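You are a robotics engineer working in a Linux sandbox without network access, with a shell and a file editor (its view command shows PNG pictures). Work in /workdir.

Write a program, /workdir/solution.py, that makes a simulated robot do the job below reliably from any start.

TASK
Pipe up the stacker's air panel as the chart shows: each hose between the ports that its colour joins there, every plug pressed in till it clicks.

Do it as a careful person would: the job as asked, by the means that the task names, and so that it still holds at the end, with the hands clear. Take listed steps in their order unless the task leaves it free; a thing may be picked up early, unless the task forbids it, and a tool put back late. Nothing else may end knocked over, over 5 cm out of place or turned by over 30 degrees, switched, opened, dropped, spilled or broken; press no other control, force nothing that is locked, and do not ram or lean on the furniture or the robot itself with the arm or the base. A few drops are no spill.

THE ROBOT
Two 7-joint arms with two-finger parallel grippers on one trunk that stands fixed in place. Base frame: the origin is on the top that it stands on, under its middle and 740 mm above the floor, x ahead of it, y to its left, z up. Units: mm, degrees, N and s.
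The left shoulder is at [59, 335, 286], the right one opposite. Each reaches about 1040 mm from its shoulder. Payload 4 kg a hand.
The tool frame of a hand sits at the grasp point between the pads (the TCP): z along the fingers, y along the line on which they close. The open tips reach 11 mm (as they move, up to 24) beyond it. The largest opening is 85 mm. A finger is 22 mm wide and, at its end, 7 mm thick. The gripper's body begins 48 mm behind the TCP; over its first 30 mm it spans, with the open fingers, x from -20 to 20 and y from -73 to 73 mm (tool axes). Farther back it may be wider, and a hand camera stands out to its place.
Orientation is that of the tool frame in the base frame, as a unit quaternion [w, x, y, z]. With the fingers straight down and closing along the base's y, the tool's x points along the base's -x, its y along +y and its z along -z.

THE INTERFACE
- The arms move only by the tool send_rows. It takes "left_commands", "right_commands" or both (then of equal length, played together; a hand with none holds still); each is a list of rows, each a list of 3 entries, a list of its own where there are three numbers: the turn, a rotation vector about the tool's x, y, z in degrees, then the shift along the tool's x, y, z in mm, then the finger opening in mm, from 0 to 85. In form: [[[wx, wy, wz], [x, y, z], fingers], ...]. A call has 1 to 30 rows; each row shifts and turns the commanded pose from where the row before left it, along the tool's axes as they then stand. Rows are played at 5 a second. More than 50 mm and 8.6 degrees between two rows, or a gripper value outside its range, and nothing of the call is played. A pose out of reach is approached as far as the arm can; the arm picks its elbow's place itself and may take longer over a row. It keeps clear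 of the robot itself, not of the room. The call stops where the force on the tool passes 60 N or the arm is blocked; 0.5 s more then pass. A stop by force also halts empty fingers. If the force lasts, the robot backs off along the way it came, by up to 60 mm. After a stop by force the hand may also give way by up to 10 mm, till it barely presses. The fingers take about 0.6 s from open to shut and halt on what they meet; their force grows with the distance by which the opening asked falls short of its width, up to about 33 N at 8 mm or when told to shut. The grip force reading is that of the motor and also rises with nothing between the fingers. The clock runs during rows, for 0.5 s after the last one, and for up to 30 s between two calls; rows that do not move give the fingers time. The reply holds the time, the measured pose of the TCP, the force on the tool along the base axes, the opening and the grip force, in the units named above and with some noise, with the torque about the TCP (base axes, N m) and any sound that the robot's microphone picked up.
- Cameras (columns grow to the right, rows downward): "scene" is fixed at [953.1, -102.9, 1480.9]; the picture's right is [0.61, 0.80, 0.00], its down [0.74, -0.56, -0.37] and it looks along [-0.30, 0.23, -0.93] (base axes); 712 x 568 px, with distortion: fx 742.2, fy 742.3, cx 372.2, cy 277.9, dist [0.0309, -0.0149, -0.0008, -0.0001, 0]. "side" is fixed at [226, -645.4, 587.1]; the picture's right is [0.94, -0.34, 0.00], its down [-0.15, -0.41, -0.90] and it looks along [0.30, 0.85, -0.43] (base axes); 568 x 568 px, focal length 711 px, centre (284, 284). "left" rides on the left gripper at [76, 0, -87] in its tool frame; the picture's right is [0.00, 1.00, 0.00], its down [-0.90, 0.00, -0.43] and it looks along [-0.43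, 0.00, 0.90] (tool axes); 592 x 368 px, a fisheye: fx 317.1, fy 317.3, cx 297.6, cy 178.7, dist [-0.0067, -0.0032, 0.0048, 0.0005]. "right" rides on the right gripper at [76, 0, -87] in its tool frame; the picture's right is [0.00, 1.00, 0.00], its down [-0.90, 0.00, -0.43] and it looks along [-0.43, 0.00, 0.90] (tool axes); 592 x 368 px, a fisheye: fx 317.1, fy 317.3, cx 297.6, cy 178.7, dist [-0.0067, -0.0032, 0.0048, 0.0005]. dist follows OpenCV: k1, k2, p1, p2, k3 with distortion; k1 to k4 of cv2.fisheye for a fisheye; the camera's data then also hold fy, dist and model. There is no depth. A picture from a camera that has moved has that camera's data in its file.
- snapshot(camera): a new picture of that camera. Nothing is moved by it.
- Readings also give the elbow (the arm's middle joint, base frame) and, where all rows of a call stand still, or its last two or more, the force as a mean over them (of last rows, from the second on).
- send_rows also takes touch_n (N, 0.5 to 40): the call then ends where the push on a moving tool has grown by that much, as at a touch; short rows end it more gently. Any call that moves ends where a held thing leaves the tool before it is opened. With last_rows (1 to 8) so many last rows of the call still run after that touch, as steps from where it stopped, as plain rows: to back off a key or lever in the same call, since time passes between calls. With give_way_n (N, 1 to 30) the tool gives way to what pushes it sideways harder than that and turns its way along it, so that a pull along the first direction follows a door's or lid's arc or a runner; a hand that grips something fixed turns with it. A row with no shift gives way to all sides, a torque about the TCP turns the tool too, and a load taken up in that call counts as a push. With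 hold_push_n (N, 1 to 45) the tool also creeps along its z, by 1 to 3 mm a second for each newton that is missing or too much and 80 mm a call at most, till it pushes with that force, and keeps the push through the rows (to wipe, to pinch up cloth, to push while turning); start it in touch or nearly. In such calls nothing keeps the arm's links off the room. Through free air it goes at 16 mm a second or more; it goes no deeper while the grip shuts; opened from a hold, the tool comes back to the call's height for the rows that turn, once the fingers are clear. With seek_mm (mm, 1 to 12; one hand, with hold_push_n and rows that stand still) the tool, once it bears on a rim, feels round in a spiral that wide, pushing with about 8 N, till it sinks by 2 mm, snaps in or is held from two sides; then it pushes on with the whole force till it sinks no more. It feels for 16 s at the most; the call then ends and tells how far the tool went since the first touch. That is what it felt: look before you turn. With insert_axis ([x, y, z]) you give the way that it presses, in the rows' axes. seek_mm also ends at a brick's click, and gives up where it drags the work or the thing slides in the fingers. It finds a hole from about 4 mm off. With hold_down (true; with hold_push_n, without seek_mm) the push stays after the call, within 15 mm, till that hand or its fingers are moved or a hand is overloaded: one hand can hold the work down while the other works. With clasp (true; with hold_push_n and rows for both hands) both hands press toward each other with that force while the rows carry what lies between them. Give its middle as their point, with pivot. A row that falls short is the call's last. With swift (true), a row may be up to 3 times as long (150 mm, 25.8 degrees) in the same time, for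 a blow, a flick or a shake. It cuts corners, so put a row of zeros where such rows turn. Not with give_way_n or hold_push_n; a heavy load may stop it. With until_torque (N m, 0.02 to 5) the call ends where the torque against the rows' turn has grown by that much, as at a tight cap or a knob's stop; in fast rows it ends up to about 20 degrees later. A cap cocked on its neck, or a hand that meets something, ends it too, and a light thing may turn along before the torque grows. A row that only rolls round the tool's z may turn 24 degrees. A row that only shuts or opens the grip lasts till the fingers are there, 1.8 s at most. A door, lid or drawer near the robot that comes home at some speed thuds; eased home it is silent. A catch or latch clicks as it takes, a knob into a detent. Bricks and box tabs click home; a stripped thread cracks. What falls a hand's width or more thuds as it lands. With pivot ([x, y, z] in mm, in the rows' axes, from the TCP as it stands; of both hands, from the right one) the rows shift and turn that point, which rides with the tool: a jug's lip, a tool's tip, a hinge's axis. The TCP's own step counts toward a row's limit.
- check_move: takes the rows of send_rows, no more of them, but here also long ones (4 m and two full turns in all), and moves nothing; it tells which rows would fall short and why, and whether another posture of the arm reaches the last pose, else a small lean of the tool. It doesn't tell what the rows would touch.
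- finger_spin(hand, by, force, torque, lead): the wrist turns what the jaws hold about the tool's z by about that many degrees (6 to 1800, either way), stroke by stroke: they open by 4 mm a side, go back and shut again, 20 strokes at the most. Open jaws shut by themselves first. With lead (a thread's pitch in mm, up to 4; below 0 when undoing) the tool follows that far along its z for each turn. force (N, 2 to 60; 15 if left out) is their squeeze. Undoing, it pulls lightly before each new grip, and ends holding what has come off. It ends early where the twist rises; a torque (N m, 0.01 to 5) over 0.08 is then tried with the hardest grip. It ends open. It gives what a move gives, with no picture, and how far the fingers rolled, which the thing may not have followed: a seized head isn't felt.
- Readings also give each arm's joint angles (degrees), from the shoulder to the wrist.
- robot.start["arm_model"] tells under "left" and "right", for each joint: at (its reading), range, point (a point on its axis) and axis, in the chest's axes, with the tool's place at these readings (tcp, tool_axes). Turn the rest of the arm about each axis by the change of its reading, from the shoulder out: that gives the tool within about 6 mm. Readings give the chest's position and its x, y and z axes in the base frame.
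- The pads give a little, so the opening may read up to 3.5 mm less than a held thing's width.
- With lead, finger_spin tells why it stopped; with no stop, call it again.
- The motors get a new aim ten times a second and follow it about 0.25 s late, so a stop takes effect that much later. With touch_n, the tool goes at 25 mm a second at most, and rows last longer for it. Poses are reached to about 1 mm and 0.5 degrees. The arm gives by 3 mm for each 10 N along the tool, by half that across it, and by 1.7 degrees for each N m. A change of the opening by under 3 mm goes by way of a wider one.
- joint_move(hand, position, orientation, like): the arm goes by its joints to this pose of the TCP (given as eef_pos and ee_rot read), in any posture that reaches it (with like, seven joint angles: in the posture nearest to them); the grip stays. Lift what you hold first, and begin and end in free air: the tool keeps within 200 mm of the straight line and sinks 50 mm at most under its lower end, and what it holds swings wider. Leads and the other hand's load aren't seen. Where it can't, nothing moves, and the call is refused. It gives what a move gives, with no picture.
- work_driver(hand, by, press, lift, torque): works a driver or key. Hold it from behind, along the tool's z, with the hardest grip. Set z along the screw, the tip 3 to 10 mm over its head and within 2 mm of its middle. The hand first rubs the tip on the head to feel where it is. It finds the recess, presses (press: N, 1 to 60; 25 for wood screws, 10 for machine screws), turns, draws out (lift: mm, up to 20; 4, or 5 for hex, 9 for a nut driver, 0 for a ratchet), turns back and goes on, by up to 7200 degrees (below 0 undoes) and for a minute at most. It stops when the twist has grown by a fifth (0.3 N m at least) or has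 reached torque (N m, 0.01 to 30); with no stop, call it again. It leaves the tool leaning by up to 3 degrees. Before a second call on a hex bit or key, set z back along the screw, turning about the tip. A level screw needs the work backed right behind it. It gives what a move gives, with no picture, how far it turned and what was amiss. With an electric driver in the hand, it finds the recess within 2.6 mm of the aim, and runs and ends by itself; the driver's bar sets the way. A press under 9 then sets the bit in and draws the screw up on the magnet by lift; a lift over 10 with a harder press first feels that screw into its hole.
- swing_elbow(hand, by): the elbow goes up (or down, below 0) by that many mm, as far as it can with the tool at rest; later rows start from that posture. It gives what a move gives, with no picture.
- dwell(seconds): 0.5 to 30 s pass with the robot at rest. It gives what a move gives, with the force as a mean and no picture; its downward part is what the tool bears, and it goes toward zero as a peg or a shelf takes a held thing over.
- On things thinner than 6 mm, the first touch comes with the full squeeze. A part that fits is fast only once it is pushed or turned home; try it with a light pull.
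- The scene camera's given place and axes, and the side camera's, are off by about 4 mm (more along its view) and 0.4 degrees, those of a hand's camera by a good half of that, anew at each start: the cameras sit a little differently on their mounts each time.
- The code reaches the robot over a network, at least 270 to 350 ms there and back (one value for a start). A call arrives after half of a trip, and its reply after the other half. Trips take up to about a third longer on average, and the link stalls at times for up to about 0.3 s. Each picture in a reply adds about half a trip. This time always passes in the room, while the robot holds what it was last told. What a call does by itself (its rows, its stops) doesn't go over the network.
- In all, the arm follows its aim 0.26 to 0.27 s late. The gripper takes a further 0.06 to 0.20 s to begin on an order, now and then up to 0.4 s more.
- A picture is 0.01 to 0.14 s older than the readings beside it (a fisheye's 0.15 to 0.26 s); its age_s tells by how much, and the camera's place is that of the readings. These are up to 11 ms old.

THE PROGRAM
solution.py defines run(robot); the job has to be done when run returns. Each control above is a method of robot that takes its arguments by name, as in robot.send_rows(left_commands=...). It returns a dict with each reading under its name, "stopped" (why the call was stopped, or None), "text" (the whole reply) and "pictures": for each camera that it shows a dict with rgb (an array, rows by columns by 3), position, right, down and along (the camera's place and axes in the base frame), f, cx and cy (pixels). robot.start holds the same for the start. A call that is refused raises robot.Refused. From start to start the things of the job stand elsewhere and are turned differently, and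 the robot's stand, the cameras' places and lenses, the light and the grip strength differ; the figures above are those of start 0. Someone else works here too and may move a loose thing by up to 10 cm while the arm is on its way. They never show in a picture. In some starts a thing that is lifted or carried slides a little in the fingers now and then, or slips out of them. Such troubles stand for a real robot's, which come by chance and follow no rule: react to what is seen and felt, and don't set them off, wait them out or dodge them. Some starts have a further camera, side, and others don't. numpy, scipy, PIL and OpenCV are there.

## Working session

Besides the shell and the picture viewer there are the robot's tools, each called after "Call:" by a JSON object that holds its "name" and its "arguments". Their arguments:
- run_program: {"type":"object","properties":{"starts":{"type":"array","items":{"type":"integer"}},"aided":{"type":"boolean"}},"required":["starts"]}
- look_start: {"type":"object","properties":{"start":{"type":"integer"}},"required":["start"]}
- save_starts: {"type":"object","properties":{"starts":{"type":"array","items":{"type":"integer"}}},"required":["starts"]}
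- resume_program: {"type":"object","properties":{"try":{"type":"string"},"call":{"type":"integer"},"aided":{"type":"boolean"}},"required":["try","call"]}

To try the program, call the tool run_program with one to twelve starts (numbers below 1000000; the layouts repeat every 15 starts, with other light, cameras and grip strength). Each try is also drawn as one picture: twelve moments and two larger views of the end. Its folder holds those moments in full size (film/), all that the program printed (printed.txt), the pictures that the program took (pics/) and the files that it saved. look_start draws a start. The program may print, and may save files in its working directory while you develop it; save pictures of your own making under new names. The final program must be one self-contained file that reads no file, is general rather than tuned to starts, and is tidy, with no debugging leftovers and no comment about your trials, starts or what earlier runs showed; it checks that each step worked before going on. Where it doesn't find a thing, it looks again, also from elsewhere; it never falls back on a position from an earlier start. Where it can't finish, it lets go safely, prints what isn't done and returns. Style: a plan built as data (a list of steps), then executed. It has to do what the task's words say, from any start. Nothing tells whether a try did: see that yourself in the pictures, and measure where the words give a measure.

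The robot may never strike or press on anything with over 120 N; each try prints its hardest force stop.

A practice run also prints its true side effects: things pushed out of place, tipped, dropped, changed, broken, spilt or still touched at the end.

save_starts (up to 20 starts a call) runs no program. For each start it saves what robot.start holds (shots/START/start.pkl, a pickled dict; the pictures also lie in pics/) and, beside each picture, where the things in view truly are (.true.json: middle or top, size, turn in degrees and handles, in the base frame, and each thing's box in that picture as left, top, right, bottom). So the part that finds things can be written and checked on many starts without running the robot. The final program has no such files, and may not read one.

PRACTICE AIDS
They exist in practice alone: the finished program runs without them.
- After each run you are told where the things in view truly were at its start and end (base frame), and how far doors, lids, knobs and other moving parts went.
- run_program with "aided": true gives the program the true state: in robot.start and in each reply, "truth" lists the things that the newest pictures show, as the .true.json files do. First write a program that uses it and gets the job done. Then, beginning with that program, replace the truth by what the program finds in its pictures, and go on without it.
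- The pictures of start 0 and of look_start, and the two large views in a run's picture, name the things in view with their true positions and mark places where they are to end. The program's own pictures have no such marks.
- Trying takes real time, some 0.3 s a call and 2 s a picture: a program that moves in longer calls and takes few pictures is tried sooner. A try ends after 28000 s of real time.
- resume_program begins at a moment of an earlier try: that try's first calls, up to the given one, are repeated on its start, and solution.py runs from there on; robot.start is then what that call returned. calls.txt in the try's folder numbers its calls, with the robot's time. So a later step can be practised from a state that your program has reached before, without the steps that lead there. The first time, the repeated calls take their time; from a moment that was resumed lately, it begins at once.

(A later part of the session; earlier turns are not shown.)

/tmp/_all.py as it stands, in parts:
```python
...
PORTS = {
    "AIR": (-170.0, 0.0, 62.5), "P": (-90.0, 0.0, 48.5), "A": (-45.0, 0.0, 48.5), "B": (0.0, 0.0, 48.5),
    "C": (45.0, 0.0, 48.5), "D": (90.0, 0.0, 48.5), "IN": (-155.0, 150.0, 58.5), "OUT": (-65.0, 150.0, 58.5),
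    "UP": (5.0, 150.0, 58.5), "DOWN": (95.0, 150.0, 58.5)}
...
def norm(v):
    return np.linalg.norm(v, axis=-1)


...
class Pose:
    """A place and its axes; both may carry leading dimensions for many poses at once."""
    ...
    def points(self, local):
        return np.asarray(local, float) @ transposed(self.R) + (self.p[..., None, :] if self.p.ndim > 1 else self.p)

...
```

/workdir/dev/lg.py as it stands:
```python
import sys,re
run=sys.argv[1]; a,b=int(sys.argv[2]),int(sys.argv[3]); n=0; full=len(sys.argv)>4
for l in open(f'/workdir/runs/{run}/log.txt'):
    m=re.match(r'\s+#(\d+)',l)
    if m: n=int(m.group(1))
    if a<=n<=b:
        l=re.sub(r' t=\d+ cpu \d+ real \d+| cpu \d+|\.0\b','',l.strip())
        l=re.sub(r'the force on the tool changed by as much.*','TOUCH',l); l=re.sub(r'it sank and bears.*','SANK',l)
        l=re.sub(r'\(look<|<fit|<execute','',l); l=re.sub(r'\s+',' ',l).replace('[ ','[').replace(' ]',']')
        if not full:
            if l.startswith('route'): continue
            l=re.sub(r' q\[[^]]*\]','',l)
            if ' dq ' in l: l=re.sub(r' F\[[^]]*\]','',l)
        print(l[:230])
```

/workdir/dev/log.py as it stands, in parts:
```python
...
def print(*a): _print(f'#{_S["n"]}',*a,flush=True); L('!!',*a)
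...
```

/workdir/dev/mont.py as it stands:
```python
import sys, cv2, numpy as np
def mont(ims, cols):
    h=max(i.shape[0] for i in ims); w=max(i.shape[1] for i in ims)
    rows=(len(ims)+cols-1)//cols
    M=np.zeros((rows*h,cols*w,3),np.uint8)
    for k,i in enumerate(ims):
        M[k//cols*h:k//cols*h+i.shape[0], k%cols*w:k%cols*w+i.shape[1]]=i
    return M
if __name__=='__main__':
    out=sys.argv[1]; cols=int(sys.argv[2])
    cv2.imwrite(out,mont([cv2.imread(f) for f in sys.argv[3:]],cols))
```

Call:
{"name": "run_program", "arguments": {"starts": [16,17,18,19,20,22,23,25,26,27,28,29], "aided": true}}

```text
start 16: the program ran to its end; ended at 1392 s after 461 calls; force stops 0; side effects: none; picture: runs/012_start16/film.png
truly, at the start (base frame, mm): blue air hose middle [340.0, 28.0, 4.0]; blue hose plug middle [452.0, 66.0, 8.0], turned 120.0 degrees; blue hose plug middle [428.0, 108.0, 8.0], turned 120.0 degrees; green air hose middle [292.0, 136.0, 4.0]; green hose plug middle [397.0, 190.0, 8.0], turned 129.0 degrees; green hose plug middle [366.0, 228.0, 8.0], turned 129.0 degrees; yellow air hose middle [258.0, 269.0, 4.0]; yellow hose plug middle [293.0, 382.0, 8.0], turned 174.0 degrees; yellow hose plug middle [246.0, 387.0, 8.0], turned 174.0 degrees; red air hose middle [942.0, 511.0, 4.0]; red hose plug middle [857.0, 429.0, 8.0], turned 122.0 degrees; red hose plug middle [831.0, 470.0, 8.0], turned 122.0 degrees; black air hose middle [773.0, 706.0, 4.0]; black hose plug middle [712.0, 605.0, 8.0], turned 137.0 degrees; black hose plug middle [677.0, 637.0, 8.0], turned 138.0 degrees; hose chart middle [430.0, 646.0, 133.0], turned 46.0 degrees
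truly, at the end (base frame, mm): blue air hose middle [533.0, 271.0, 180.0]; blue hose plug middle [501.0, 234.0, 73.0], turned -3.0 degrees; blue hose plug middle [558.0, 291.0, 59.0], turned 28.0 degrees; green air hose middle [574.0, 404.0, 129.0]; green hose plug middle [470.0, 414.0, 69.0], turned 12.0 degrees; green hose plug middle [590.0, 322.0, 59.0], turned -5.0 degrees; yellow air hose middle [516.0, 362.0, 167.0]; yellow hose plug middle [406.0, 351.0, 69.0], turned -4.0 degrees; yellow hose plug middle [622.0, 354.0, 59.0], turned 40.0 degrees; red air hose middle [622.0, 462.0, 174.0]; red hose plug middle [653.0, 387.0, 60.0], turned 177.0 degrees; red hose plug middle [583.0, 528.0, 69.0], turned 161.0 degrees; black air hose middle [597.0, 430.0, 172.0]; black hose plug middle [685.0, 418.0, 61.0], turned 81.0 degrees; black hose plug middle [520.0, 463.0, 72.0], turned -173.0 degrees; hose chart middle [430.0, 646.0, 133.0], turned 46.0 degrees
#167 fit the red hose: no loose red plug can be made out
#186 fit the green hose: the right arm can't get there
#293 fit the yellow hose: the yellow plug didn't click into B
#325 fit the blue hose: the left arm was stopped on its way: stopped (left hand): the arm was blocked (arm near the robot's body); the commanded pose is now the measured one
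#330 fit the blue hose: the left arm was stopped on its way: stopped (left hand): the arm was blocked (hand on something outside); the commanded pose is now the measured one
#333 fit the blue hose: the left arm was stopped on its way: stopped (left hand): the held thing left the tool; the commanded pose is now the measured one
#428 fit the red hose: the red plug isn't where it was
#429 fit the red hose: the left arm was stopped on its way: stopped (left hand): the arm was blocked; the commanded pose is now the measured one
#461 All hoses are in.
real 3905 s, cpu 388 s

start 17: the program ran to its end; ended at 1053 s after 353 calls; force stops 0; side effects: none; picture: runs/012_start17/film.png
truly, at the start (base frame, mm): blue air hose middle [387.0, 98.0, 4.0]; blue hose plug middle [385.0, 217.0, 8.0], turned -167.0 degrees; blue hose plug middle [338.0, 206.0, 8.0], turned -167.0 degrees; green air hose middle [220.0, 138.0, 4.0]; green hose plug middle [278.0, 241.0, 8.0], turned 163.0 degrees; green hose plug middle [232.0, 256.0, 8.0], turned 163.0 degrees; yellow air hose middle [100.0, 115.0, 4.0]; yellow hose plug middle [135.0, 229.0, 8.0], turned 175.0 degrees; yellow hose plug middle [87.0, 233.0, 8.0], turned 175.0 degrees; red air hose middle [271.0, 857.0, 4.0]; red hose plug middle [317.0, 748.0, 8.0], turned -169.0 degrees; red hose plug middle [269.0, 738.0, 8.0], turned -169.0 degrees; black air hose middle [120.0, 868.0, 4.0]; black hose plug middle [166.0, 760.0, 8.0], turned -168.0 degrees; black hose plug middle [119.0, 750.0, 8.0], turned -168.0 degrees; hose chart middle [-54.0, 632.0, 133.0], turned 92.0 degrees
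truly, at the end (base frame, mm): blue air hose middle [242.0, 383.0, 39.0]; blue hose plug middle [185.0, 479.0, 16.0], turned 35.0 degrees; blue hose plug middle [240.0, 497.0, 41.0], turned 41.0 degrees; green air hose middle [184.0, 455.0, 159.0]; green hose plug middle [181.0, 455.0, 30.0], turned 130.0 degrees; green hose plug middle [140.0, 475.0, 70.0], turned 145.0 degrees; yellow air hose middle [134.0, 423.0, 183.0]; yellow hose plug middle [140.0, 385.0, 70.0], turned 50.0 degrees; yellow hose plug middle [134.0, 440.0, 67.0], turned 60.0 degrees; red air hose middle [217.0, 603.0, 174.0]; red hose plug middle [140.0, 635.0, 69.0], turned 35.0 degrees; red hose plug middle [289.0, 585.0, 59.0], turned -19.0 degrees; black air hose middle [235.0, 578.0, 162.0]; black hose plug middle [141.0, 546.0, 70.0], turned 12.0 degrees; black hose plug middle [290.0, 630.0, 59.0], turned 5.0 degrees; teal taster box front wall middle [385.0, -530.0, 2.0], turned to 0.0 degrees (shut 90.0, open 0.0)
truly, parts that move: teal taster box front wall turns from 90 (shut) to 0 (open) degrees: 0 at the start, 0 to 0 on the way, 0 at the end; stapler arm turns from 0 (shut) to 9 (open) degrees: -0 at the start, -0 to -0 on the way, -0 at the end
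#208 fit the yellow hose: no loose yellow plug can be made out
#295 fit the yellow hose: carrying the yellow plug failed: stopped in row 4 (left hand): the force on the tool changed by as much as was asked; the commanded pose now lies on the row's line, as far along as the tool got
#308 fit the yellow hose: the fingers met something on their way to the yellow plug
#316 fit the yellow hose: the left arm was stopped on its way: stopped (left hand): the arm was blocked; the commanded pose is now the measured one
#319 fit the yellow hose: the left arm was stopped on its way: stopped (left hand): the arm was blocked; the commanded pose is now the measured one
#329 fit the yellow hose: carrying the yellow plug failed: stopped in row 9 (left hand): the force on the tool changed by as much as was asked; the commanded pose now lies on the row's line, as far along as the tool got
#341 fit the yellow hose: the fingers met something on their way to the yellow plug
#353 Not done: fit the yellow hose; fit the green hose
real 3533 s, cpu 299 s

start 18: the program ran to its end; ended at 1018 s after 378 calls; force stops 0; side effects: ap yellow hose is still touched; picture: runs/012_start18/film.png
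truly, at the start (base frame, mm): blue air hose middle [338.0, 191.0, 4.0]; blue hose plug middle [418.0, 274.0, 8.0], turned 142.0 degrees; blue hose plug middle [380.0, 304.0, 8.0], turned 142.0 degrees; green air hose middle [243.0, 114.0, 4.0]; green hose plug middle [301.0, 216.0, 8.0], turned 162.0 degrees; green hose plug middle [256.0, 231.0, 8.0], turned 162.0 degrees; yellow air hose middle [86.0, 153.0, 4.0]; yellow hose plug middle [168.0, 239.0, 8.0], turned 148.0 degrees; yellow hose plug middle [127.0, 264.0, 8.0], turned 148.0 degrees; red air hose middle [430.0, 872.0, 4.0]; red hose plug middle [420.0, 754.0, 8.0], turned 164.0 degrees; red hose plug middle [374.0, 768.0, 8.0], turned 164.0 degrees; black air hose middle [124.0, 895.0, 4.0]; black hose plug middle [177.0, 790.0, 8.0], turned -165.0 degrees; black hose plug middle [131.0, 777.0, 8.0], turned -165.0 degrees; hose chart middle [-56.0, 621.0, 133.0], turned 86.0 degrees
truly, at the end (base frame, mm): blue air hose middle [282.0, 410.0, 180.0]; blue hose plug middle [290.0, 370.0, 73.0], turned 48.0 degrees; blue hose plug middle [291.0, 450.0, 59.0], turned 66.0 degrees; green air hose middle [219.0, 485.0, 175.0]; green hose plug middle [290.0, 495.0, 59.0], turned -165.0 degrees; green hose plug middle [140.0, 475.0, 69.0], turned 152.0 degrees; yellow air hose middle [121.0, 319.0, 145.0]; yellow hose plug middle [140.0, 385.0, 70.0], turned 46.0 degrees; yellow hose plug middle [123.0, 325.0, 25.0], turned 88.0 degrees; red air hose middle [214.0, 591.0, 172.0]; red hose plug middle [140.0, 635.0, 69.0], turned 29.0 degrees; red hose plug middle [290.0, 585.0, 59.0], turned -58.0 degrees; black air hose middle [231.0, 534.0, 136.0]; black hose plug middle [140.0, 545.0, 69.0],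 turned 38.0 degrees; black hose plug middle [291.0, 630.0, 59.0], turned -57.0 degrees; teal taster box front wall middle [385.0, -530.0, 2.0], turned to 0.0 degrees (shut 90.0, open 0.0)
truly, parts that move: teal taster box front wall turns from 90 (shut) to 0 (open) degrees: 0 at the start, 0 to 0 on the way, 0 at the end
#167 fit the red hose: the red plug didn't click into DOWN
#206 fit the red hose: the fingers met something on their way to the red plug
#219 fit the red hose: the fingers met something on their way to the red plug
#312 fit the yellow hose: carrying the yellow plug failed: it fell short
#318 fit the yellow hose: no yellow plug can be taken as it lies
#369 fit the yellow hose: no yellow plug can be taken as it lies
#378 Not done: fit the yellow hose
real 3458 s, cpu 270 s

start 19: the program ran to its end; ended at 1068 s after 356 calls; force stops 2, the hardest at 64 N; side effects: none; picture: runs/012_start19/film.png
truly, at the start (base frame, mm): blue air hose middle [435.0, 1.0, 4.0]; blue hose plug middle [542.0, 51.0, 8.0], turned 127.0 degrees; blue hose plug middle [513.0, 90.0, 8.0], turned 127.0 degrees; green air hose middle [326.0, 112.0, 4.0]; green hose plug middle [437.0, 152.0, 8.0], turned 122.0 degrees; green hose plug middle [411.0, 193.0, 8.0], turned 122.0 degrees; yellow air hose middle [233.0, 208.0, 4.0]; yellow hose plug middle [344.0, 247.0, 8.0], turned 121.0 degrees; yellow hose plug middle [320.0, 288.0, 8.0], turned 121.0 degrees; red air hose middle [889.0, 554.0, 7.0]; red hose plug middle [811.0, 467.0, 8.0], turned -32.0 degrees; red hose plug middle [836.0, 450.0, 8.0], turned -39.0 degrees; black air hose middle [706.0, 660.0, 7.0]; black hose plug middle [758.0, 561.0, 8.0], turned 34.0 degrees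; black hose plug middle [710.0, 546.0, 9.0], turned -4.0 degrees; hose chart middle [447.0, 603.0, 133.0], turned 39.0 degrees
truly, at the end (base frame, mm): blue air hose middle [576.0, 231.0, 181.0]; blue hose plug middle [594.0, 255.0, 59.0], turned -77.0 degrees; blue hose plug middle [538.0, 199.0, 74.0], turned -122.0 degrees; green air hose middle [605.0, 348.0, 140.0]; green hose plug middle [506.0, 380.0, 71.0], turned 45.0 degrees; green hose plug middle [626.0, 287.0, 62.0], turned 3.0 degrees; yellow air hose middle [551.0, 291.0, 160.0]; yellow hose plug middle [442.0, 316.0, 71.0], turned -7.0 degrees; yellow hose plug middle [657.0, 319.0, 59.0], turned 19.0 degrees; red air hose middle [659.0, 604.0, 137.0]; red hose plug middle [644.0, 723.0, 20.0], turned -142.0 degrees; red hose plug middle [618.0, 493.0, 72.0], turned 32.0 degrees; black air hose middle [616.0, 475.0, 121.0]; black hose plug middle [720.0, 383.0, 62.0], turned -80.0 degrees; black hose plug middle [510.0, 475.0, 18.0], turned 157.0 degrees; hose chart middle [447.0, 604.0, 133.0], turned 39.0 degrees
#174 fit the yellow hose: the left arm was stopped on its way: stopped (left hand): the force on the tool passed its limit at 63 N (the readings are from after the stop); the commanded pose is now the measured one
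#176 fit the yellow hose: the left arm was stopped on its way: stopped (left hand): the arm was blocked; the commanded pose is now the measured one
#212 fit the yellow hose: no yellow plug can be taken as it lies
#220 fit the green hose: the green plug isn't where it was
#318 fit the yellow hose: the yellow plug isn't where it was
#320 fit the yellow hose: the left arm was stopped on its way: stopped (left hand): the force on the tool passed its limit at 64 N (the readings are from after the stop); the commanded pose is now the measured one
#356 All hoses are in.
real 3625 s, cpu 300 s

start 20: the program ran to its end; ended at 1417 s after 466 calls; force stops 4, the hardest at 71 N; side effects: none; picture: runs/012_start20/film.png
truly, at the start (base frame, mm): blue air hose middle [369.0, 13.0, 6.0]; blue hose plug middle [488.0, 15.0, 8.0], turned 103.0 degrees; blue hose plug middle [472.0, 75.0, 8.0], turned 109.0 degrees; green air hose middle [351.0, 29.0, 10.0]; green hose plug middle [413.0, 124.0, 8.0], turned -39.0 degrees; green hose plug middle [383.0, 136.0, 9.0], turned -10.0 degrees; yellow air hose middle [260.0, 173.0, 4.0]; yellow hose plug middle [363.0, 231.0, 8.0], turned 131.0 degrees; yellow hose plug middle [332.0, 267.0, 8.0], turned 131.0 degrees; red air hose middle [923.0, 550.0, 4.0]; red hose plug middle [845.0, 461.0, 8.0], turned 127.0 degrees; red hose plug middle [816.0, 499.0, 8.0], turned 128.0 degrees; black air hose middle [842.0, 623.0, 4.0]; black hose plug middle [779.0, 523.0, 8.0], turned 136.0 degrees; black hose plug middle [744.0, 556.0, 8.0], turned 136.0 degrees; hose chart middle [349.0, 615.0, 133.0], turned 48.0 degrees
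truly, at the end (base frame, mm): blue air hose middle [550.0, 255.0, 171.0]; blue hose plug middle [593.0, 255.0, 60.0], turned 113.0 degrees; blue hose plug middle [537.0, 199.0, 76.0], turned 108.0 degrees; green air hose middle [538.0, 278.0, 117.0]; green hose plug middle [519.0, 346.0, 22.0], turned 4.0 degrees; green hose plug middle [563.0, 337.0, 27.0], turned 5.0 degrees; yellow air hose middle [594.0, 358.0, 110.0]; yellow hose plug middle [565.0, 305.0, 22.0], turned -150.0 degrees; yellow hose plug middle [534.0, 360.0, 30.0], turned 159.0 degrees; red air hose middle [636.0, 403.0, 169.0]; red hose plug middle [618.0, 491.0, 70.0], turned 6.0 degrees; red hose plug middle [689.0, 351.0, 59.0], turned -54.0 degrees; black air hose middle [622.0, 357.0, 136.0]; black hose plug middle [720.0, 383.0, 59.0], turned 92.0 degrees; black hose plug middle [555.0, 428.0, 69.0], turned 175.0 degrees; hose chart middle [349.0, 615.0, 133.0], turned 48.0 degrees
#101 fit the red hose: the fingers met something on their way to the red plug
#233 fit the green hose: the fingers met something on their way to the green plug
#246 fit the green hose: the fingers met something on their way to the green plug
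#285 fit the blue hose: the left arm was stopped on its way: stopped (left hand): the force on the tool passed its limit at 62 N (the readings are from after the stop); the commanded pose is now the measured one
#288 fit the blue hose: the left arm was stopped on its way: stopped (left hand): the force on the tool passed its limit at 67 N (the readings are from after the stop); the commanded pose is now the measured one
#291 fit the blue hose: the left arm was stopped on its way: stopped (left hand): the force on the tool passed its limit at 65 N (the readings are from after the stop); the commanded pose is now the measured one
#294 fit the blue hose: the left arm was stopped on its way: stopped (left hand): the force on the tool passed its limit at 71 N (the readings are from after the stop); the commanded pose is now the measured one
#329 fit the blue hose: no blue plug can be taken as it lies
#387 fit the green hose: the green plug left the fingers
#402 fit the green hose: the green plug isn't where it was
#435 fit the green hose: no loose green plug can be made out
#466 Not done: fit the green hose; fit the yellow hose
real 4524 s, cpu 404 s

start 22: the program ran to its end; ended at 975 s after 313 calls; force stops 0; side effects: none; picture: runs/012_start22/film.png
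truly, at the start (base frame, mm): blue air hose middle [414.0, -24.0, 4.0]; blue hose plug middle [527.0, 9.0, 8.0], turned 118.0 degrees; blue hose plug middle [505.0, 52.0, 8.0], turned 118.0 degrees; green air hose middle [263.0, 53.0, 4.0]; green hose plug middle [376.0, 88.0, 8.0], turned 119.0 degrees; green hose plug middle [353.0, 130.0, 8.0], turned 119.0 degrees; yellow air hose middle [216.0, 195.0, 4.0]; yellow hose plug middle [294.0, 284.0, 8.0], turned 151.0 degrees; yellow hose plug middle [252.0, 307.0, 8.0], turned 150.0 degrees; red air hose middle [920.0, 495.0, 4.0]; red hose plug middle [864.0, 391.0, 8.0], turned 140.0 degrees; red hose plug middle [827.0, 422.0, 8.0], turned 140.0 degrees; black air hose middle [782.0, 621.0, 4.0]; black hose plug middle [690.0, 546.0, 8.0], turned 118.0 degrees; black hose plug middle [668.0, 588.0, 8.0], turned 118.0 degrees; hose chart middle [404.0, 581.0, 133.0], turned 43.0 degrees
truly, at the end (base frame, mm): blue air hose middle [536.0, 198.0, 181.0]; blue hose plug middle [559.0, 220.0, 59.0], turned -62.0 degrees; blue hose plug middle [501.0, 163.0, 73.0], turned -108.0 degrees; green air hose middle [538.0, 303.0, 175.0]; green hose plug middle [470.0, 344.0, 70.0], turned -17.0 degrees; green hose plug middle [590.0, 252.0, 59.0], turned 2.0 degrees; yellow air hose middle [514.0, 317.0, 155.0]; yellow hose plug middle [406.0, 280.0, 69.0], turned -1.0 degrees; yellow hose plug middle [621.0, 284.0, 59.0], turned -9.0 degrees; red air hose middle [616.0, 377.0, 174.0]; red hose plug middle [583.0, 457.0, 69.0], turned 7.0 degrees; red hose plug middle [654.0, 315.0, 59.0], turned -69.0 degrees; black air hose middle [603.0, 365.0, 173.0]; black hose plug middle [685.0, 347.0, 59.0], turned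 92.0 degrees; black hose plug middle [519.0, 393.0, 69.0], turned -166.0 degrees; hose chart middle [404.0, 581.0, 133.0], turned 44.0 degrees
#313 All hoses are in.
real 2997 s, cpu 247 s

start 23: the program ran to its end; ended at 1217 s after 399 calls; force stops 0; side effects: none; picture: runs/012_start23/film.png
truly, at the start (base frame, mm): blue air hose middle [402.0, -1.0, 4.0]; blue hose plug middle [515.0, 36.0, 8.0], turned 120.0 degrees; blue hose plug middle [491.0, 78.0, 8.0], turned 120.0 degrees; green air hose middle [323.0, 112.0, 7.0]; green hose plug middle [442.0, 121.0, 8.0], turned 105.0 degrees; green hose plug middle [426.0, 166.0, 8.0], turned 104.0 degrees; yellow air hose middle [270.0, 176.0, 6.0]; yellow hose plug middle [316.0, 284.0, 8.0], turned 166.0 degrees; yellow hose plug middle [283.0, 291.0, 8.0], turned 162.0 degrees; red air hose middle [946.0, 524.0, 4.0]; red hose plug middle [842.0, 468.0, 8.0], turned 107.0 degrees; red hose plug middle [829.0, 514.0, 8.0], turned 107.0 degrees; black air hose middle [741.0, 691.0, 4.0]; black hose plug middle [702.0, 578.0, 8.0], turned 149.0 degrees; black hose plug middle [661.0, 603.0, 8.0], turned 150.0 degrees; hose chart middle [433.0, 626.0, 133.0], turned 51.0 degrees
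truly, at the end (base frame, mm): blue air hose middle [596.0, 205.0, 166.0]; blue hose plug middle [537.0, 198.0, 73.0], turned -1.0 degrees; blue hose plug middle [594.0, 255.0, 60.0], turned -78.0 degrees; green air hose middle [465.0, 288.0, 128.0]; green hose plug middle [397.0, 319.0, 27.0], turned 60.0 degrees; green hose plug middle [505.0, 379.0, 71.0], turned 77.0 degrees; yellow air hose middle [509.0, 251.0, 135.0]; yellow hose plug middle [442.0, 315.0, 70.0], turned 8.0 degrees; yellow hose plug middle [475.0, 200.0, 16.0], turned -25.0 degrees; red air hose middle [613.0, 411.0, 154.0]; red hose plug middle [618.0, 492.0, 69.0], turned -85.0 degrees; red hose plug middle [689.0, 351.0, 59.0], turned 176.0 degrees; black air hose middle [619.0, 396.0, 159.0]; black hose plug middle [720.0, 383.0, 60.0], turned 77.0 degrees; black hose plug middle [555.0, 429.0, 69.0], turned 163.0 degrees; hose chart middle [432.0, 628.0, 133.0], turned 50.0 degrees
truly, parts that move: stapler arm turns from 0 (shut) to 9 (open) degrees: -0 at the start, -0 to -0 on the way, -0 at the end
#34 fit the black hose: the fingers met something on their way to the black plug
#106 fit the red hose: the fingers met something on their way to the red plug
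#117 fit the red hose: the fingers met something on their way to the red plug
#170 fit the red hose: the red plug isn't where it was
#241 fit the yellow hose: carrying the yellow plug failed: stopped in row 2 (left hand): the force on the tool changed by as much as was asked; the commanded pose now lies on the row's line, as far along as the tool got
#332 fit the blue hose: the left arm was stopped on its way: stopped (left hand): the arm was blocked; the commanded pose is now the measured one
#335 fit the blue hose: the left arm was stopped on its way: stopped (left hand): the arm was blocked; the commanded pose is now the measured one
#399 All hoses are in.
real 3729 s, cpu 309 s

start 25: the program ran to its end; ended at 1875 s after 540 calls; force stops 4, the hardest at 76 N; side effects: none; picture: runs/012_start25/film.png
truly, at the start (base frame, mm): blue air hose middle [503.0, -75.0, 3.0]; blue hose plug middle [543.0, 37.0, 8.0], turned 172.0 degrees; blue hose plug middle [495.0, 43.0, 8.0], turned 172.0 degrees; green air hose middle [341.0, 86.0, 4.0]; green hose plug middle [448.0, 137.0, 8.0], turned 127.0 degrees; green hose plug middle [419.0, 175.0, 8.0], turned 127.0 degrees; yellow air hose middle [253.0, 214.0, 4.0]; yellow hose plug middle [327.0, 307.0, 8.0], turned 154.0 degrees; yellow hose plug middle [284.0, 328.0, 8.0], turned 153.0 degrees; red air hose middle [854.0, 577.0, 4.0]; red hose plug middle [847.0, 459.0, 8.0], turned 165.0 degrees; red hose plug middle [800.0, 472.0, 8.0], turned 165.0 degrees; black air hose middle [756.0, 694.0, 4.0]; black hose plug middle [734.0, 578.0, 8.0], turned 158.0 degrees; black hose plug middle [690.0, 596.0, 8.0], turned 158.0 degrees; hose chart middle [393.0, 594.0, 133.0], turned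 51.0 degrees
truly, at the end (base frame, mm): blue air hose middle [634.0, 171.0, 121.0]; blue hose plug middle [593.0, 255.0, 59.0], turned -86.0 degrees; blue hose plug middle [552.0, 122.0, 18.0], turned -60.0 degrees; green air hose middle [560.0, 353.0, 162.0]; green hose plug middle [505.0, 379.0, 72.0], turned -3.0 degrees; green hose plug middle [582.0, 369.0, 32.0], turned 1.0 degrees; yellow air hose middle [512.0, 356.0, 141.0]; yellow hose plug middle [441.0, 315.0, 72.0], turned -10.0 degrees; yellow hose plug middle [483.0, 412.0, 23.0], turned 13.0 degrees; red air hose middle [668.0, 430.0, 147.0]; red hose plug middle [689.0, 351.0, 59.0], turned -60.0 degrees; red hose plug middle [618.0, 491.0, 69.0], turned -101.0 degrees; black air hose middle [644.0, 360.0, 101.0]; black hose plug middle [622.0, 422.0, 19.0], turned -9.0 degrees; black hose plug middle [721.0, 383.0, 61.0], turned 82.0 degrees; hose chart middle [393.0, 594.0, 133.0], turned 51.0 degrees
#36 fit the black hose: the fingers met something on their way to the black plug
#135 fit the red hose: the left arm was stopped on its way: stopped (left hand): the arm was blocked; the commanded pose is now the measured one
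#147 fit the red hose: the red plug isn't where it was
#282 fit the green hose: no loose green plug can be made out
#319 fit the blue hose: the blue plug didn't click into P
#405 fit the green hose: the green plug isn't where it was
#453 fit the green hose: carrying the green plug failed: stopped in row 29 (left hand): the force on the tool changed by as much as was asked; the commanded pose now lies on the row's line, as far along as the tool got
#465 fit the green hose: the green plug isn't where it was
#479 fit the green hose: the green plug isn't where it was
#535 check the ports: the left arm was stopped on its way: stopped (left hand): the force on the tool passed its limit at 76 N (the readings are from after the stop); the commanded pose is now the measured one
#536 check the ports: the left arm was stopped on its way: stopped (left hand): the force on the tool passed its limit at 71 N (the readings are from after the stop); the commanded pose is now the measured one
#537 check the ports: the left arm was stopped on its way: stopped (left hand): the force on the tool passed its limit at 69 N (the readings are from after the stop); the commanded pose is now the measured one
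#538 clear the hands: the left arm was stopped on its way: stopped (left hand): the force on the tool passed its limit at 64 N (the readings are from after the stop); the commanded pose is now the measured one
#540 All hoses are in.
real 5292 s, cpu 676 s

start 26: the program ran to its end; ended at 1308 s after 422 calls; force stops 4, the hardest at 86 N; side effects: none; picture: runs/012_start26/film.png
truly, at the start (base frame, mm): blue air hose middle [379.0, 30.0, 4.0]; blue hose plug middle [496.0, 43.0, 8.0], turned 108.0 degrees; blue hose plug middle [482.0, 89.0, 8.0], turned 108.0 degrees; green air hose middle [327.0, 54.0, 8.0]; green hose plug middle [416.0, 120.0, 10.0], turned -60.0 degrees; green hose plug middle [400.0, 143.0, 8.0], turned -34.0 degrees; yellow air hose middle [269.0, 177.0, 4.0]; yellow hose plug middle [339.0, 272.0, 8.0], turned 154.0 degrees; yellow hose plug middle [297.0, 293.0, 8.0], turned 156.0 degrees; red air hose middle [841.0, 650.0, 4.0]; red hose plug middle [837.0, 531.0, 8.0], turned 166.0 degrees; red hose plug middle [791.0, 543.0, 8.0], turned 167.0 degrees; black air hose middle [727.0, 713.0, 4.0]; black hose plug middle [652.0, 621.0, 8.0], turned 129.0 degrees; black hose plug middle [622.0, 658.0, 8.0], turned 129.0 degrees; hose chart middle [258.0, 553.0, 133.0], turned 46.0 degrees
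truly, at the end (base frame, mm): blue air hose middle [464.0, 311.0, 72.0]; blue hose plug middle [502.0, 234.0, 75.0], turned 2.0 degrees; blue hose plug middle [545.0, 245.0, 19.0], turned 38.0 degrees; green air hose middle [592.0, 210.0, 61.0]; green hose plug middle [465.0, 203.0, 11.0], turned 52.0 degrees; green hose plug middle [589.0, 317.0, 68.0], turned -112.0 degrees; yellow air hose middle [576.0, 356.0, 151.0]; yellow hose plug middle [598.0, 340.0, 45.0], turned -40.0 degrees; yellow hose plug middle [621.0, 354.0, 61.0], turned -16.0 degrees; red air hose middle [762.0, 600.0, 4.0]; red hose plug middle [768.0, 448.0, 8.0], turned 174.0 degrees; red hose plug middle [612.0, 627.0, 8.0], turned 88.0 degrees; black air hose middle [597.0, 428.0, 171.0]; black hose plug middle [685.0, 418.0, 59.0], turned 93.0 degrees; black hose plug middle [519.0, 464.0, 69.0], turned -141.0 degrees; hose chart middle [258.0, 553.0, 133.0], turned 46.0 degrees
#127 fit the red hose: no red plug can be taken as it lies
#238 fit the blue hose: the left arm was stopped on its way: stopped (left hand): the force on the tool passed its limit at 68 N (the readings are from after the stop); the commanded pose is now the measured one
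#240 fit the blue hose: the left arm was stopped on its way: stopped (left hand): the force on the tool passed its limit at 72 N (the readings are from after the stop); the commanded pose is now the measured one
#242 fit the blue hose: the left arm was stopped on its way: stopped (left hand): the force on the tool passed its limit at 86 N (the readings are from after the stop); the commanded pose is now the measured one
#245 fit the blue hose: the left arm was stopped on its way: stopped (left hand): the force on the tool passed its limit at 69 N (the readings are from after the stop); the commanded pose is now the measured one
#283 fit the blue hose: no loose blue plug can be made out
#334 fit the red hose: no red plug can be taken as it lies
#383 fit the yellow hose: the yellow plug isn't where it was
#403 fit the yellow hose: no loose yellow plug can be made out
#410 fit the blue hose: no blue plug can be taken as it lies
#422 Not done: fit the red hose; fit the yellow hose; fit the blue hose; fit the green hose
real 4149 s, cpu 378 s

start 27: the program ran to its end; ended at 1114 s after 369 calls; force stops 0; side effects: none; picture: runs/012_start27/film.png
truly, at the start (base frame, mm): blue air hose middle [420.0, -17.0, 4.0]; blue hose plug middle [510.0, 59.0, 8.0], turned 142.0 degrees; blue hose plug middle [473.0, 89.0, 8.0], turned 141.0 degrees; green air hose middle [376.0, 71.0, 4.0]; green hose plug middle [457.0, 156.0, 8.0], turned 148.0 degrees; green hose plug middle [416.0, 182.0, 8.0], turned 148.0 degrees; yellow air hose middle [223.0, 198.0, 4.0]; yellow hose plug middle [306.0, 283.0, 8.0], turned 147.0 degrees; yellow hose plug middle [266.0, 309.0, 8.0], turned 147.0 degrees; red air hose middle [916.0, 582.0, 4.0]; red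 hose plug middle [876.0, 471.0, 8.0], turned 149.0 degrees; red hose plug middle [835.0, 496.0, 8.0], turned 149.0 degrees; black air hose middle [802.0, 643.0, 4.0]; black hose plug middle [713.0, 565.0, 8.0], turned 119.0 degrees; black hose plug middle [690.0, 606.0, 8.0], turned 120.0 degrees; hose chart middle [378.0, 582.0, 133.0], turned 46.0 degrees
truly, at the end (base frame, mm): blue air hose middle [572.0, 231.0, 184.0]; blue hose plug middle [593.0, 255.0, 65.0], turned -64.0 degrees; blue hose plug middle [538.0, 199.0, 74.0], turned -104.0 degrees; green air hose middle [578.0, 339.0, 174.0]; green hose plug middle [506.0, 378.0, 69.0], turned -93.0 degrees; green hose plug middle [625.0, 287.0, 59.0], turned -4.0 degrees; yellow air hose middle [548.0, 360.0, 150.0]; yellow hose plug middle [442.0, 316.0, 69.0], turned 0.0 degrees; yellow hose plug middle [656.0, 320.0, 59.0], turned -24.0 degrees; red air hose middle [669.0, 425.0, 173.0]; red hose plug middle [689.0, 351.0, 59.0], turned -179.0 degrees; red hose plug middle [619.0, 492.0, 69.0], turned 122.0 degrees; black air hose middle [627.0, 390.0, 169.0]; black hose plug middle [555.0, 428.0, 70.0], turned -44.0 degrees; black hose plug middle [721.0, 383.0, 61.0], turned -149.0 degrees; hose chart middle [378.0, 582.0, 133.0], turned 46.0 degrees
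truly, parts that move: stapler arm turns from 0 (shut) to 9 (open) degrees: -0 at the start, -0 to -0 on the way, -0 at the end
#35 fit the black hose: the fingers met something on their way to the black plug
#42 fit the black hose: the black plug isn't where it was
#369 All hoses are in.
real 3531 s, cpu 305 s

start 28: the program ran to its end; ended at 924 s after 336 calls; force stops 0; side effects: none; picture: runs/012_start28/film.png
truly, at the start (base frame, mm): blue air hose middle [342.0, 108.0, 4.0]; blue hose plug middle [397.0, 213.0, 8.0], turned 164.0 degrees; blue hose plug middle [351.0, 226.0, 8.0], turned 164.0 degrees; green air hose middle [268.0, 147.0, 4.0]; green hose plug middle [301.0, 260.0, 8.0], turned 175.0 degrees; green hose plug middle [254.0, 264.0, 8.0], turned 175.0 degrees; yellow air hose middle [190.0, 122.0, 4.0]; yellow hose plug middle [212.0, 239.0, 8.0], turned -179.0 degrees; yellow hose plug middle [164.0, 238.0, 8.0], turned -179.0 degrees; red air hose middle [395.0, 870.0, 4.0]; red hose plug middle [393.0, 752.0, 8.0], turned 167.0 degrees; red hose plug middle [346.0, 762.0, 8.0], turned 167.0 degrees; black air hose middle [255.0, 861.0, 4.0]; black hose plug middle [239.0, 743.0, 8.0], turned 160.0 degrees; black hose plug middle [193.0, 759.0, 8.0], turned 160.0 degrees; decaf pod middle [260.0, -200.0, 22.0], turned 103.0 degrees
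truly, at the end (base frame, mm): blue air hose middle [281.0, 420.0, 180.0]; blue hose plug middle [290.0, 370.0, 73.0], turned 44.0 degrees; blue hose plug middle [290.0, 450.0, 59.0], turned 93.0 degrees; green air hose middle [208.0, 501.0, 158.0]; green hose plug middle [291.0, 495.0, 59.0], turned -174.0 degrees; green hose plug middle [140.0, 475.0, 69.0], turned 157.0 degrees; yellow air hose middle [199.0, 475.0, 160.0]; yellow hose plug middle [140.0, 385.0, 70.0], turned 79.0 degrees; yellow hose plug middle [290.0, 540.0, 59.0], turned 134.0 degrees; red air hose middle [220.0, 603.0, 172.0]; red hose plug middle [290.0, 585.0, 59.0], turned -136.0 degrees; red hose plug middle [141.0, 635.0, 72.0], turned -78.0 degrees; black air hose middle [217.0, 578.0, 173.0]; black hose plug middle [140.0, 545.0, 69.0], turned 24.0 degrees; black hose plug middle [290.0, 630.0, 61.0], turned -64.0 degrees; teal taster box front wall middle [385.0, -530.0, 2.0], turned to 0.0 degrees (shut 90.0, open 0.0)
truly, parts that move: teal taster box front wall turns from 90 (shut) to 0 (open) degrees: 0 at the start, 0 to 0 on the way, 0 at the end
#92 fit the yellow hose: the fingers met something on their way to the yellow plug
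#105 fit the yellow hose: the fingers met something on their way to the yellow plug
#154 fit the yellow hose: the yellow plug didn't click into IN
#336 All hoses are in.
real 2945 s, cpu 210 s

start 29: the program ran to its end; ended at 1046 s after 349 calls; force stops 0; side effects: none; picture: runs/012_start29/film.png
truly, at the start (base frame, mm): blue air hose middle [309.0, 83.0, 6.0]; blue hose plug middle [312.0, 199.0, 8.0], turned -175.0 degrees; blue hose plug middle [342.0, 187.0, 9.0], turned 151.0 degrees; green air hose middle [268.0, 149.0, 7.0]; green hose plug middle [287.0, 268.0, 8.0], turned -178.0 degrees; green hose plug middle [236.0, 261.0, 8.0], turned -177.0 degrees; yellow air hose middle [206.0, 152.0, 7.0]; yellow hose plug middle [181.0, 264.0, 8.0], turned -156.0 degrees; yellow hose plug middle [149.0, 256.0, 8.0], turned -163.0 degrees; red air hose middle [342.0, 849.0, 4.0]; red hose plug middle [375.0, 736.0, 8.0], turned -175.0 degrees; red hose plug middle [327.0, 732.0, 8.0], turned -175.0 degrees; black air hose middle [256.0, 887.0, 4.0]; black hose plug middle [275.0, 770.0, 8.0], turned 178.0 degrees; black hose plug middle [228.0, 772.0, 8.0], turned 178.0 degrees; decaf pod middle [260.0, -200.0, 22.0], turned 103.0 degrees
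truly, at the end (base frame, mm): blue air hose middle [291.0, 422.0, 179.0]; blue hose plug middle [290.0, 450.0, 59.0], turned -48.0 degrees; blue hose plug middle [290.0, 370.0, 73.0], turned -16.0 degrees; green air hose middle [213.0, 459.0, 170.0]; green hose plug middle [290.0, 495.0, 59.0], turned -171.0 degrees; green hose plug middle [140.0, 475.0, 69.0], turned 144.0 degrees; yellow air hose middle [234.0, 455.0, 150.0]; yellow hose plug middle [141.0, 386.0, 70.0], turned -124.0 degrees; yellow hose plug middle [290.0, 540.0, 59.0], turned -41.0 degrees; red air hose middle [217.0, 600.0, 175.0]; red hose plug middle [140.0, 635.0, 71.0], turned 26.0 degrees; red hose plug middle [290.0, 585.0, 59.0], turned -38.0 degrees; black air hose middle [218.0, 573.0, 169.0]; black hose plug middle [290.0, 630.0, 61.0], turned 56.0 degrees; black hose plug middle [140.0, 545.0, 69.0], turned -154.0 degrees; teal taster box front wall middle [385.0, -530.0, 2.0], turned to 0.0 degrees (shut 90.0, open 0.0)
truly, parts that move: teal taster box front wall turns from 90 (shut) to 0 (open) degrees: 0 at the start, 0 to 0 on the way, 0 at the end
#63 fit the green hose: the green plug didn't click into A
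#156 fit the yellow hose: the yellow plug didn't click into IN
#349 All hoses are in.
real 3581 s, cpu 211 s
```

```bash
cd /workdir/dev; cat > tr.py <<'E'
# history of each port's plug height
from lib import *
import re
def lite(run):
    f=f'/workdir/runs/{run}/lite.pkl'
    if not os.path.exists(f):
        out=[]
        with open(f'/workdir/runs/{run}/log.pkl','rb') as g:
            while True:
                try: d=pickle.load(g)
                except EOFError: break
                d.pop('pic'); out.append(d)
        pickle.dump(out,open(f,'wb'))
    return pickle.load(open(f,'rb'))
if __name__=='__main__':
  for run in sys.argv[1:]:
    D=lite(run); P=Pose(*D[-1]['state']['panel']); print(run); out=[]
    for port,loc in PORTS.items():
        m=P.points(loc); h=[]; 
        for d in D:
            if not d['truth'] or d['who'].startswith('look<press_in') and d['state']['grip']: continue
            T=[t for t in d['truth'] if t['name'].endswith('hose plug')]
            t=[t for t in T if norm(np.array(t['centre'])[:2]-m[:2])<7 and t['centre'][2]>m[2]]
            if t:
                z=round(t[0]['centre'][2]-m[2]-10.5); col=t[0]['name'].split()[0]
                if not h or h[-1][0]!=z: h.append([z,d['n'],d['n']])
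                else: h[-1][2]=d['n']
            elif h and h[-1][0]!='out':
                c=[t for t in T if t['name'].startswith(col)]
                if len(c)==2: h.append(['out',d['n'],d['n']])
        out.append(port+' '+' '.join(f'{z}@{a}-{b}' if z!='out' else f'out@{a}' for z,a,b in h) if len(h)!=1 or h[0][0] else '')
    print('  ',' | '.join(o for o in out if o))
E
python3 tr.py $(ls /workdir/runs | grep ^012)
```

```text
012_start16
   AIR 222@362-362 0@372-459 | A 220@208-208 0@217-459 | C 221@131-131 1@141-459 | D 221@41-41 0@50-428 1@430-430 2@433-459 | IN 302@251-251 0@261-459 | UP 0@71-428 2@430-430 3@433-459
012_start17
   AIR 140@221-221 0@231-317 out@320 | P 0@248-315 2@317-317 out@320 | A 0@57-294 1@299-299 out@302 | B  | D 139@70-80 2@93-156 3@157-157 out@160 0@276-351 | IN 139@187-187 1@199-351 | OUT 140@28-28 0@38-299 1@302-306 0@311-315 1@317-323 0@327-327 1@334-351 | UP 1@112-351 | DOWN 139@124-124 0@134-351
012_start18
   AIR 139@329-329 0@339-377 | B  | D 221@73-73 141@75-75 2@88-212 1@216-216 0@222-377 | IN 140@287-287 1@300-377 | OUT 139@27-27 0@37-377 | DOWN 142@146-146 out@175 142@188-188 0@198-377
012_start19
   AIR 1@304-355 | P 221@271-271 0@281-355 | A 140@232-232 1@241-318 2@321-321 3@324-355 | C 140@141-141 0@150-173 2@175-175 out@177 | D 302@27-27 2@40-173 3@175-355 | IN 220@199-199 0@209-212 1@215-215 2@220-355 | OUT 1@258-318 2@321-321 3@324-335 2@346-355 | UP 6@81-175 out@177 | DOWN 0@172-173 2@175-175 3@177-355
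012_start20
   AIR 3@456-464 | P 140@316-316 1@327-464 | A 219@216-216 1@225-286 2@289-289 4@292-292 out@295 | B 0@203-284 1@286-289 2@292-292 3@295-295 out@298 | D 220@49-49 0@59-464 | IN 140@172-172 0@182-284 1@286-292 3@295-295 4@298-300 5@303-345 out@348 | OUT 0@283-284 1@286-286 2@289-289 3@292-292 7@295-295 out@298 | DOWN 220@116-116 1@128-464
012_start22
   P 301@275-275 0@285-312 | A 222@234-234 0@244-312 | D 299@42-42 0@51-312 | IN 221@189-189 0@198-312 | OUT 1@261-312 | DOWN 139@102-102 0@112-312
012_start23
   AIR 139@358-358 0@368-398 | P 1@388-398 | A 219@298-298 0@308-331 1@333-333 2@336-336 out@339 | B 0@264-331 1@333-333 out@336 | C 139@142-142 0@151-398 | D 141@50-50 1@61-398 | IN 219@222-222 0@232-331 1@333-398 | OUT 0@330-331 1@333-333 2@336-398
012_start25
   P 140@298-298 out@326 222@336-336 0@345-534 | A 221@240-240 0@249-534 | D 299@54-54 1@63-458 2@461-534 | IN 140@195-195 2@208-534 | UP 0@90-134 2@136-136 out@139 | DOWN 299@123-123 0@134-534
012_start26
   AIR 140@257-257 1@266-285 2@288-363 1@367-367 2@373-421 | P  | A 141@205-205 1@217-237 2@239-241 4@243-243 6@246-367 8@373-391 9@394-421 | B 1@191-246 2@248-421 | C  | D 300@51-51 0@61-421 | IN 141@149-149 1@169-243 out@246 | OUT 0@236-237 1@239-239 2@241-241 4@243-243 out@246 | DOWN 
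012_start27
   AIR 1@359-368 | P 300@317-317 6@340-368 | A 221@271-271 0@281-368 | C 220@176-176 0@186-368 | D 139@102-102 0@112-121 2@124-368 | IN 140@229-229 0@238-368 | UP 1@144-368
012_start28
   AIR 141@191-191 0@201-335 | B 221@66-66 0@76-335 | D 220@232-232 140@234-234 2@247-335 | IN 1@179-335 | OUT 141@25-25 0@35-335 | DOWN 219@284-284 3@307-335
012_start29
   AIR 140@202-202 0@214-348 | B 140@106-106 220@109-109 0@118-348 | D 140@248-248 2@271-348 | IN 1@182-348 | OUT 139@24-24 0@34-348 | DOWN 140@303-303 2@316-348
```

```bash
cd /workdir/dev; sed -i "s#l=re.sub(r'\\\\(look<|#l=re.sub(r'stopped.*: |; the commanded pose.*| \\\\(the readings.*','',l); l=re.sub(r'\\\\(look<|#" lg.py; python3 lg.py 012_start28 236 247; python3 lg.py 012_start28 290 307; python3 lg.py 012_start27 320 340
```

```text
#236 look left press_in<seat_first) true [([250, 700, 24], -65, 7), ([290, 631, 84], -68, 1)]
in-hand err (n,y,a) [0.6 0.8 0.5] tilt believed 0 true 1
seat tool z [307.9 637.4 67.8]
#237 l rows 3 touch=8 p[308.2 637. 84.1] F[0.2 -0.4 0.1] w16.1
#238 l rows 7 touch=5 p[308.6 636.9 74.4] F[0.1 0.4 -2.4] w16.1 TOUCH
miss [0.7 -0.5 3.6] 0.4deg
#239 l rows 4 hold_=16 p[308.8 636.9 70.2] F[-0.5 -2.1 10.6] w16.1
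#240 l rows 4 hold_=22 p[309.2 637. 69.5] F[-0.3 -3. 20.3] w16.1
#241 l rows 4 hold_=30 p[309.5 637.1 69.] F[0.8 -3. 27.3] w16.1
#242 l rows 4 hold_=38 p[309.7 637.2 68.7] F[0.4 -3. 35.8] w16.1
#243 l rows 5 hold_=2 p[309.4 637. 69.] F[1.6 -0.8 8.7] w16.1
#244 l rows 12 touch=11 p[309. 637.2 69.8] F[2. -0.5 -1.5] w16.1 TOUCH
miss [-0.4 0.2 -11.2] 0.4deg
#245 l rows 1 p[309. 637.1 69.7] F[0.1 -0. -0.5] w32.4
#246 l rows 6 p[343.4 649.2 121.6] F[0.2 0.7 0.1] w32.4
#247 look left press_in<seat_first) true [([251, 699, 24], -65, 5), ([291, 630, 61], -67, 2)]
refresh [250.9 699.7 26.2] ax[-12 -6 -99] m1.00 v1 err[-0.3 0.7 0.7] tilt 8/5
#290 l rows 4 hold_=22 p[158.5 640. 80.6] F[2.5 -2.6 19.5] w15.8
#291 l rows 4 hold_=30 p[158.5 640.1 80.5] F[4. -3.7 28.6] w15.8
#292 l rows 4 hold_=38 p[158.6 640.2 80.4] F[4.5 -4.3 36.5] w15.8
#293 l rows 5 hold_=2 p[158.2 639.9 80.8] F[1.2 -1.2 8.1] w15.8
#294 l rows 12 touch=11 p[157.9 639.9 85.7] F[1.1 -0.4 2.5] w15.8 TOUCH
miss [-0.3 0. -7.1] 0.3deg
#295 l rows 6 p[157.8 640.3 99.5] F[-0.3 -0.4 -0.9] w15.8
miss [0. -0.2 -2.9] 0.5deg
#296 look left press_in<seat_first) true [([112, 708, 24], -75, 7), ([139, 635, 89], -77, 2)]
in-hand err (n,y,a) [-1. 0.3 2.1] tilt believed 1 true 2
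seat tool z [157.8 640.5 78.4]
#297 l rows 2 touch=8 p[157.5 641.4 94.7] F[-0.9 -0.2 -0.2] w15.8
#298 l rows 7 touch=5 p[158.1 640.5 86.6] F[-0.4 0.3 -3.3] w15.8 TOUCH
miss [0.3 -0. 5.2] 0.6deg
#299 l rows 4 hold_=16 p[158.2 640.1 81.1] F[1.1 -2. 8.2] w15.8
#300 l rows 4 hold_=22 p[158.3 640.2 80.9] F[1.5 -2.1 19.4] w15.8
#301 l rows 4 hold_=30 p[158.4 640.3 80.8] F[2. -3.2 28.1] w15.8
#302 l rows 4 hold_=38 p[158.5 640.4 80.7] F[2.3 -3.7 35.8] w15.8
#303 l rows 5 hold_=2 p[158. 640.1 81.1] F[0.5 -1.2 8.2] w15.8
#304 l rows 12 touch=11 p[157.8 640.3 82.1] F[0.8 -2.8 -1.8] w15.8 TOUCH
miss [-0.2 0.2 -11.] 0.5deg
#305 l rows 1 p[158.1 641.3 82.3] F[0.2 -0.7 -0.6] w32.3
#306 l rows 6 p[208.8 654.7 119.6] F[-1.6 0.7 -0.6] w32.3
#307 look left press_in<seat_first) true [([112, 708, 24], -75, 7), ([139, 635, 72], -77, 2)]
refresh [113.8 708.6 27.5] ax[3 -11 -99] m0.85 v1 err[1.9 0.5 2.] tilt 7/7
#320 l rows 3 touch=8 p[581. 246. 89.8] F[0. 0.1 -0.4] w16.1
miss [1.7 -0.2 0.6] 0.3deg
#321 l rows 7 touch=5 p[579.6 247.4 80.5] F[-0.5 1.4 -1.] w16.1 TOUCH
miss [0.3 1.2 4.3] 0.3deg
#322 l rows 4 hold_=16 p[580. 247. 76.8] F[-4.9 2.4 10.5] w16.1
#323 l rows 4 hold_=22 p[580.8 247.5 72.6] F[-6.1 2.6 16.8] w16.1
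#324 l rows 4 hold_=30 p[580.6 247.5 72.4] F[-10.8 3.2 28.1] w16.1
#325 l rows 4 hold_=38 p[580.5 247.5 72.2] F[-13.9 3.4 36.2] w16.1
#326 l rows 5 hold_=2 p[580.6 247.5 72.8] F[-1.7 3.5 8.1] w16.1
#327 l rows 12 touch=11 p[579.6 246.1 83.] F[-0.8 0.3 -0.9] w16.1
miss [-1. -1.4 -1.8] 0.1deg
#328 l rows 5 p[579.6 245.7 97.8] F[0.1 0.5 -0.2] w16.1
#329 look left press_in<seat_first) true [([594, 254, 88], -64, 2), ([646, 203, 24], -60, 10)]
in-hand err (n,y,a) [0.7 0.1 -3.4] tilt believed 0 true 2
seat tool z [579.3 246.2 73.2]
#330 l rows 3 touch=8 p[579.6 246.5 88.7] F[-0.3 -0.4 -0.7] w16.1
#331 l rows 7 touch=5 p[579.5 247.2 78.1] F[1. 1.1 3.5] w16.1
miss [0.2 1. 1.9] 0.2deg
#332 l rows 4 hold_=16 p[579.1 247. 72.6] F[-1.1 0.9 9.3] w16.1
#333 l rows 4 hold_=22 p[579.1 247.2 71.7] F[-5.1 1.4 20.] w16.1
#334 l rows 4 hold_=30 p[578.9 247.1 71.5] F[-7.8 1.4 28.] w16.1
#335 l rows 4 hold_=38 p[578.7 247.1 71.3] F[-11.2 1.7 35.9] w16.1
#336 l rows 5 hold_=2 p[579.2 247. 71.7] F[0.7 1.2 7.7] w16.1
#337 l rows 12 touch=11 p[579. 246.9 74.8] F[-0.9 1.1 4.2] w16.1 TOUCH
miss [-0.2 -0.1 -8.9] 0.2deg
#338 l rows 1 p[578.9 246.8 74.7] F[0.3 0.1 0.] w31.6
#339 l rows 6 p[538.5 221.9 117.4] F[0.3 0.5 -0.4] w31.6
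miss [-0.4 -2. -3.2] 0.0deg
#340 look left press_in<seat_first) true [([593, 255, 65], -64, 1), ([643, 205, 24], -59, 9)]
refresh [643.1 204. 26.5] ax[9 16 -98] m0.89 v1 err[0.3 -0.8 1.] tilt 11/9
```

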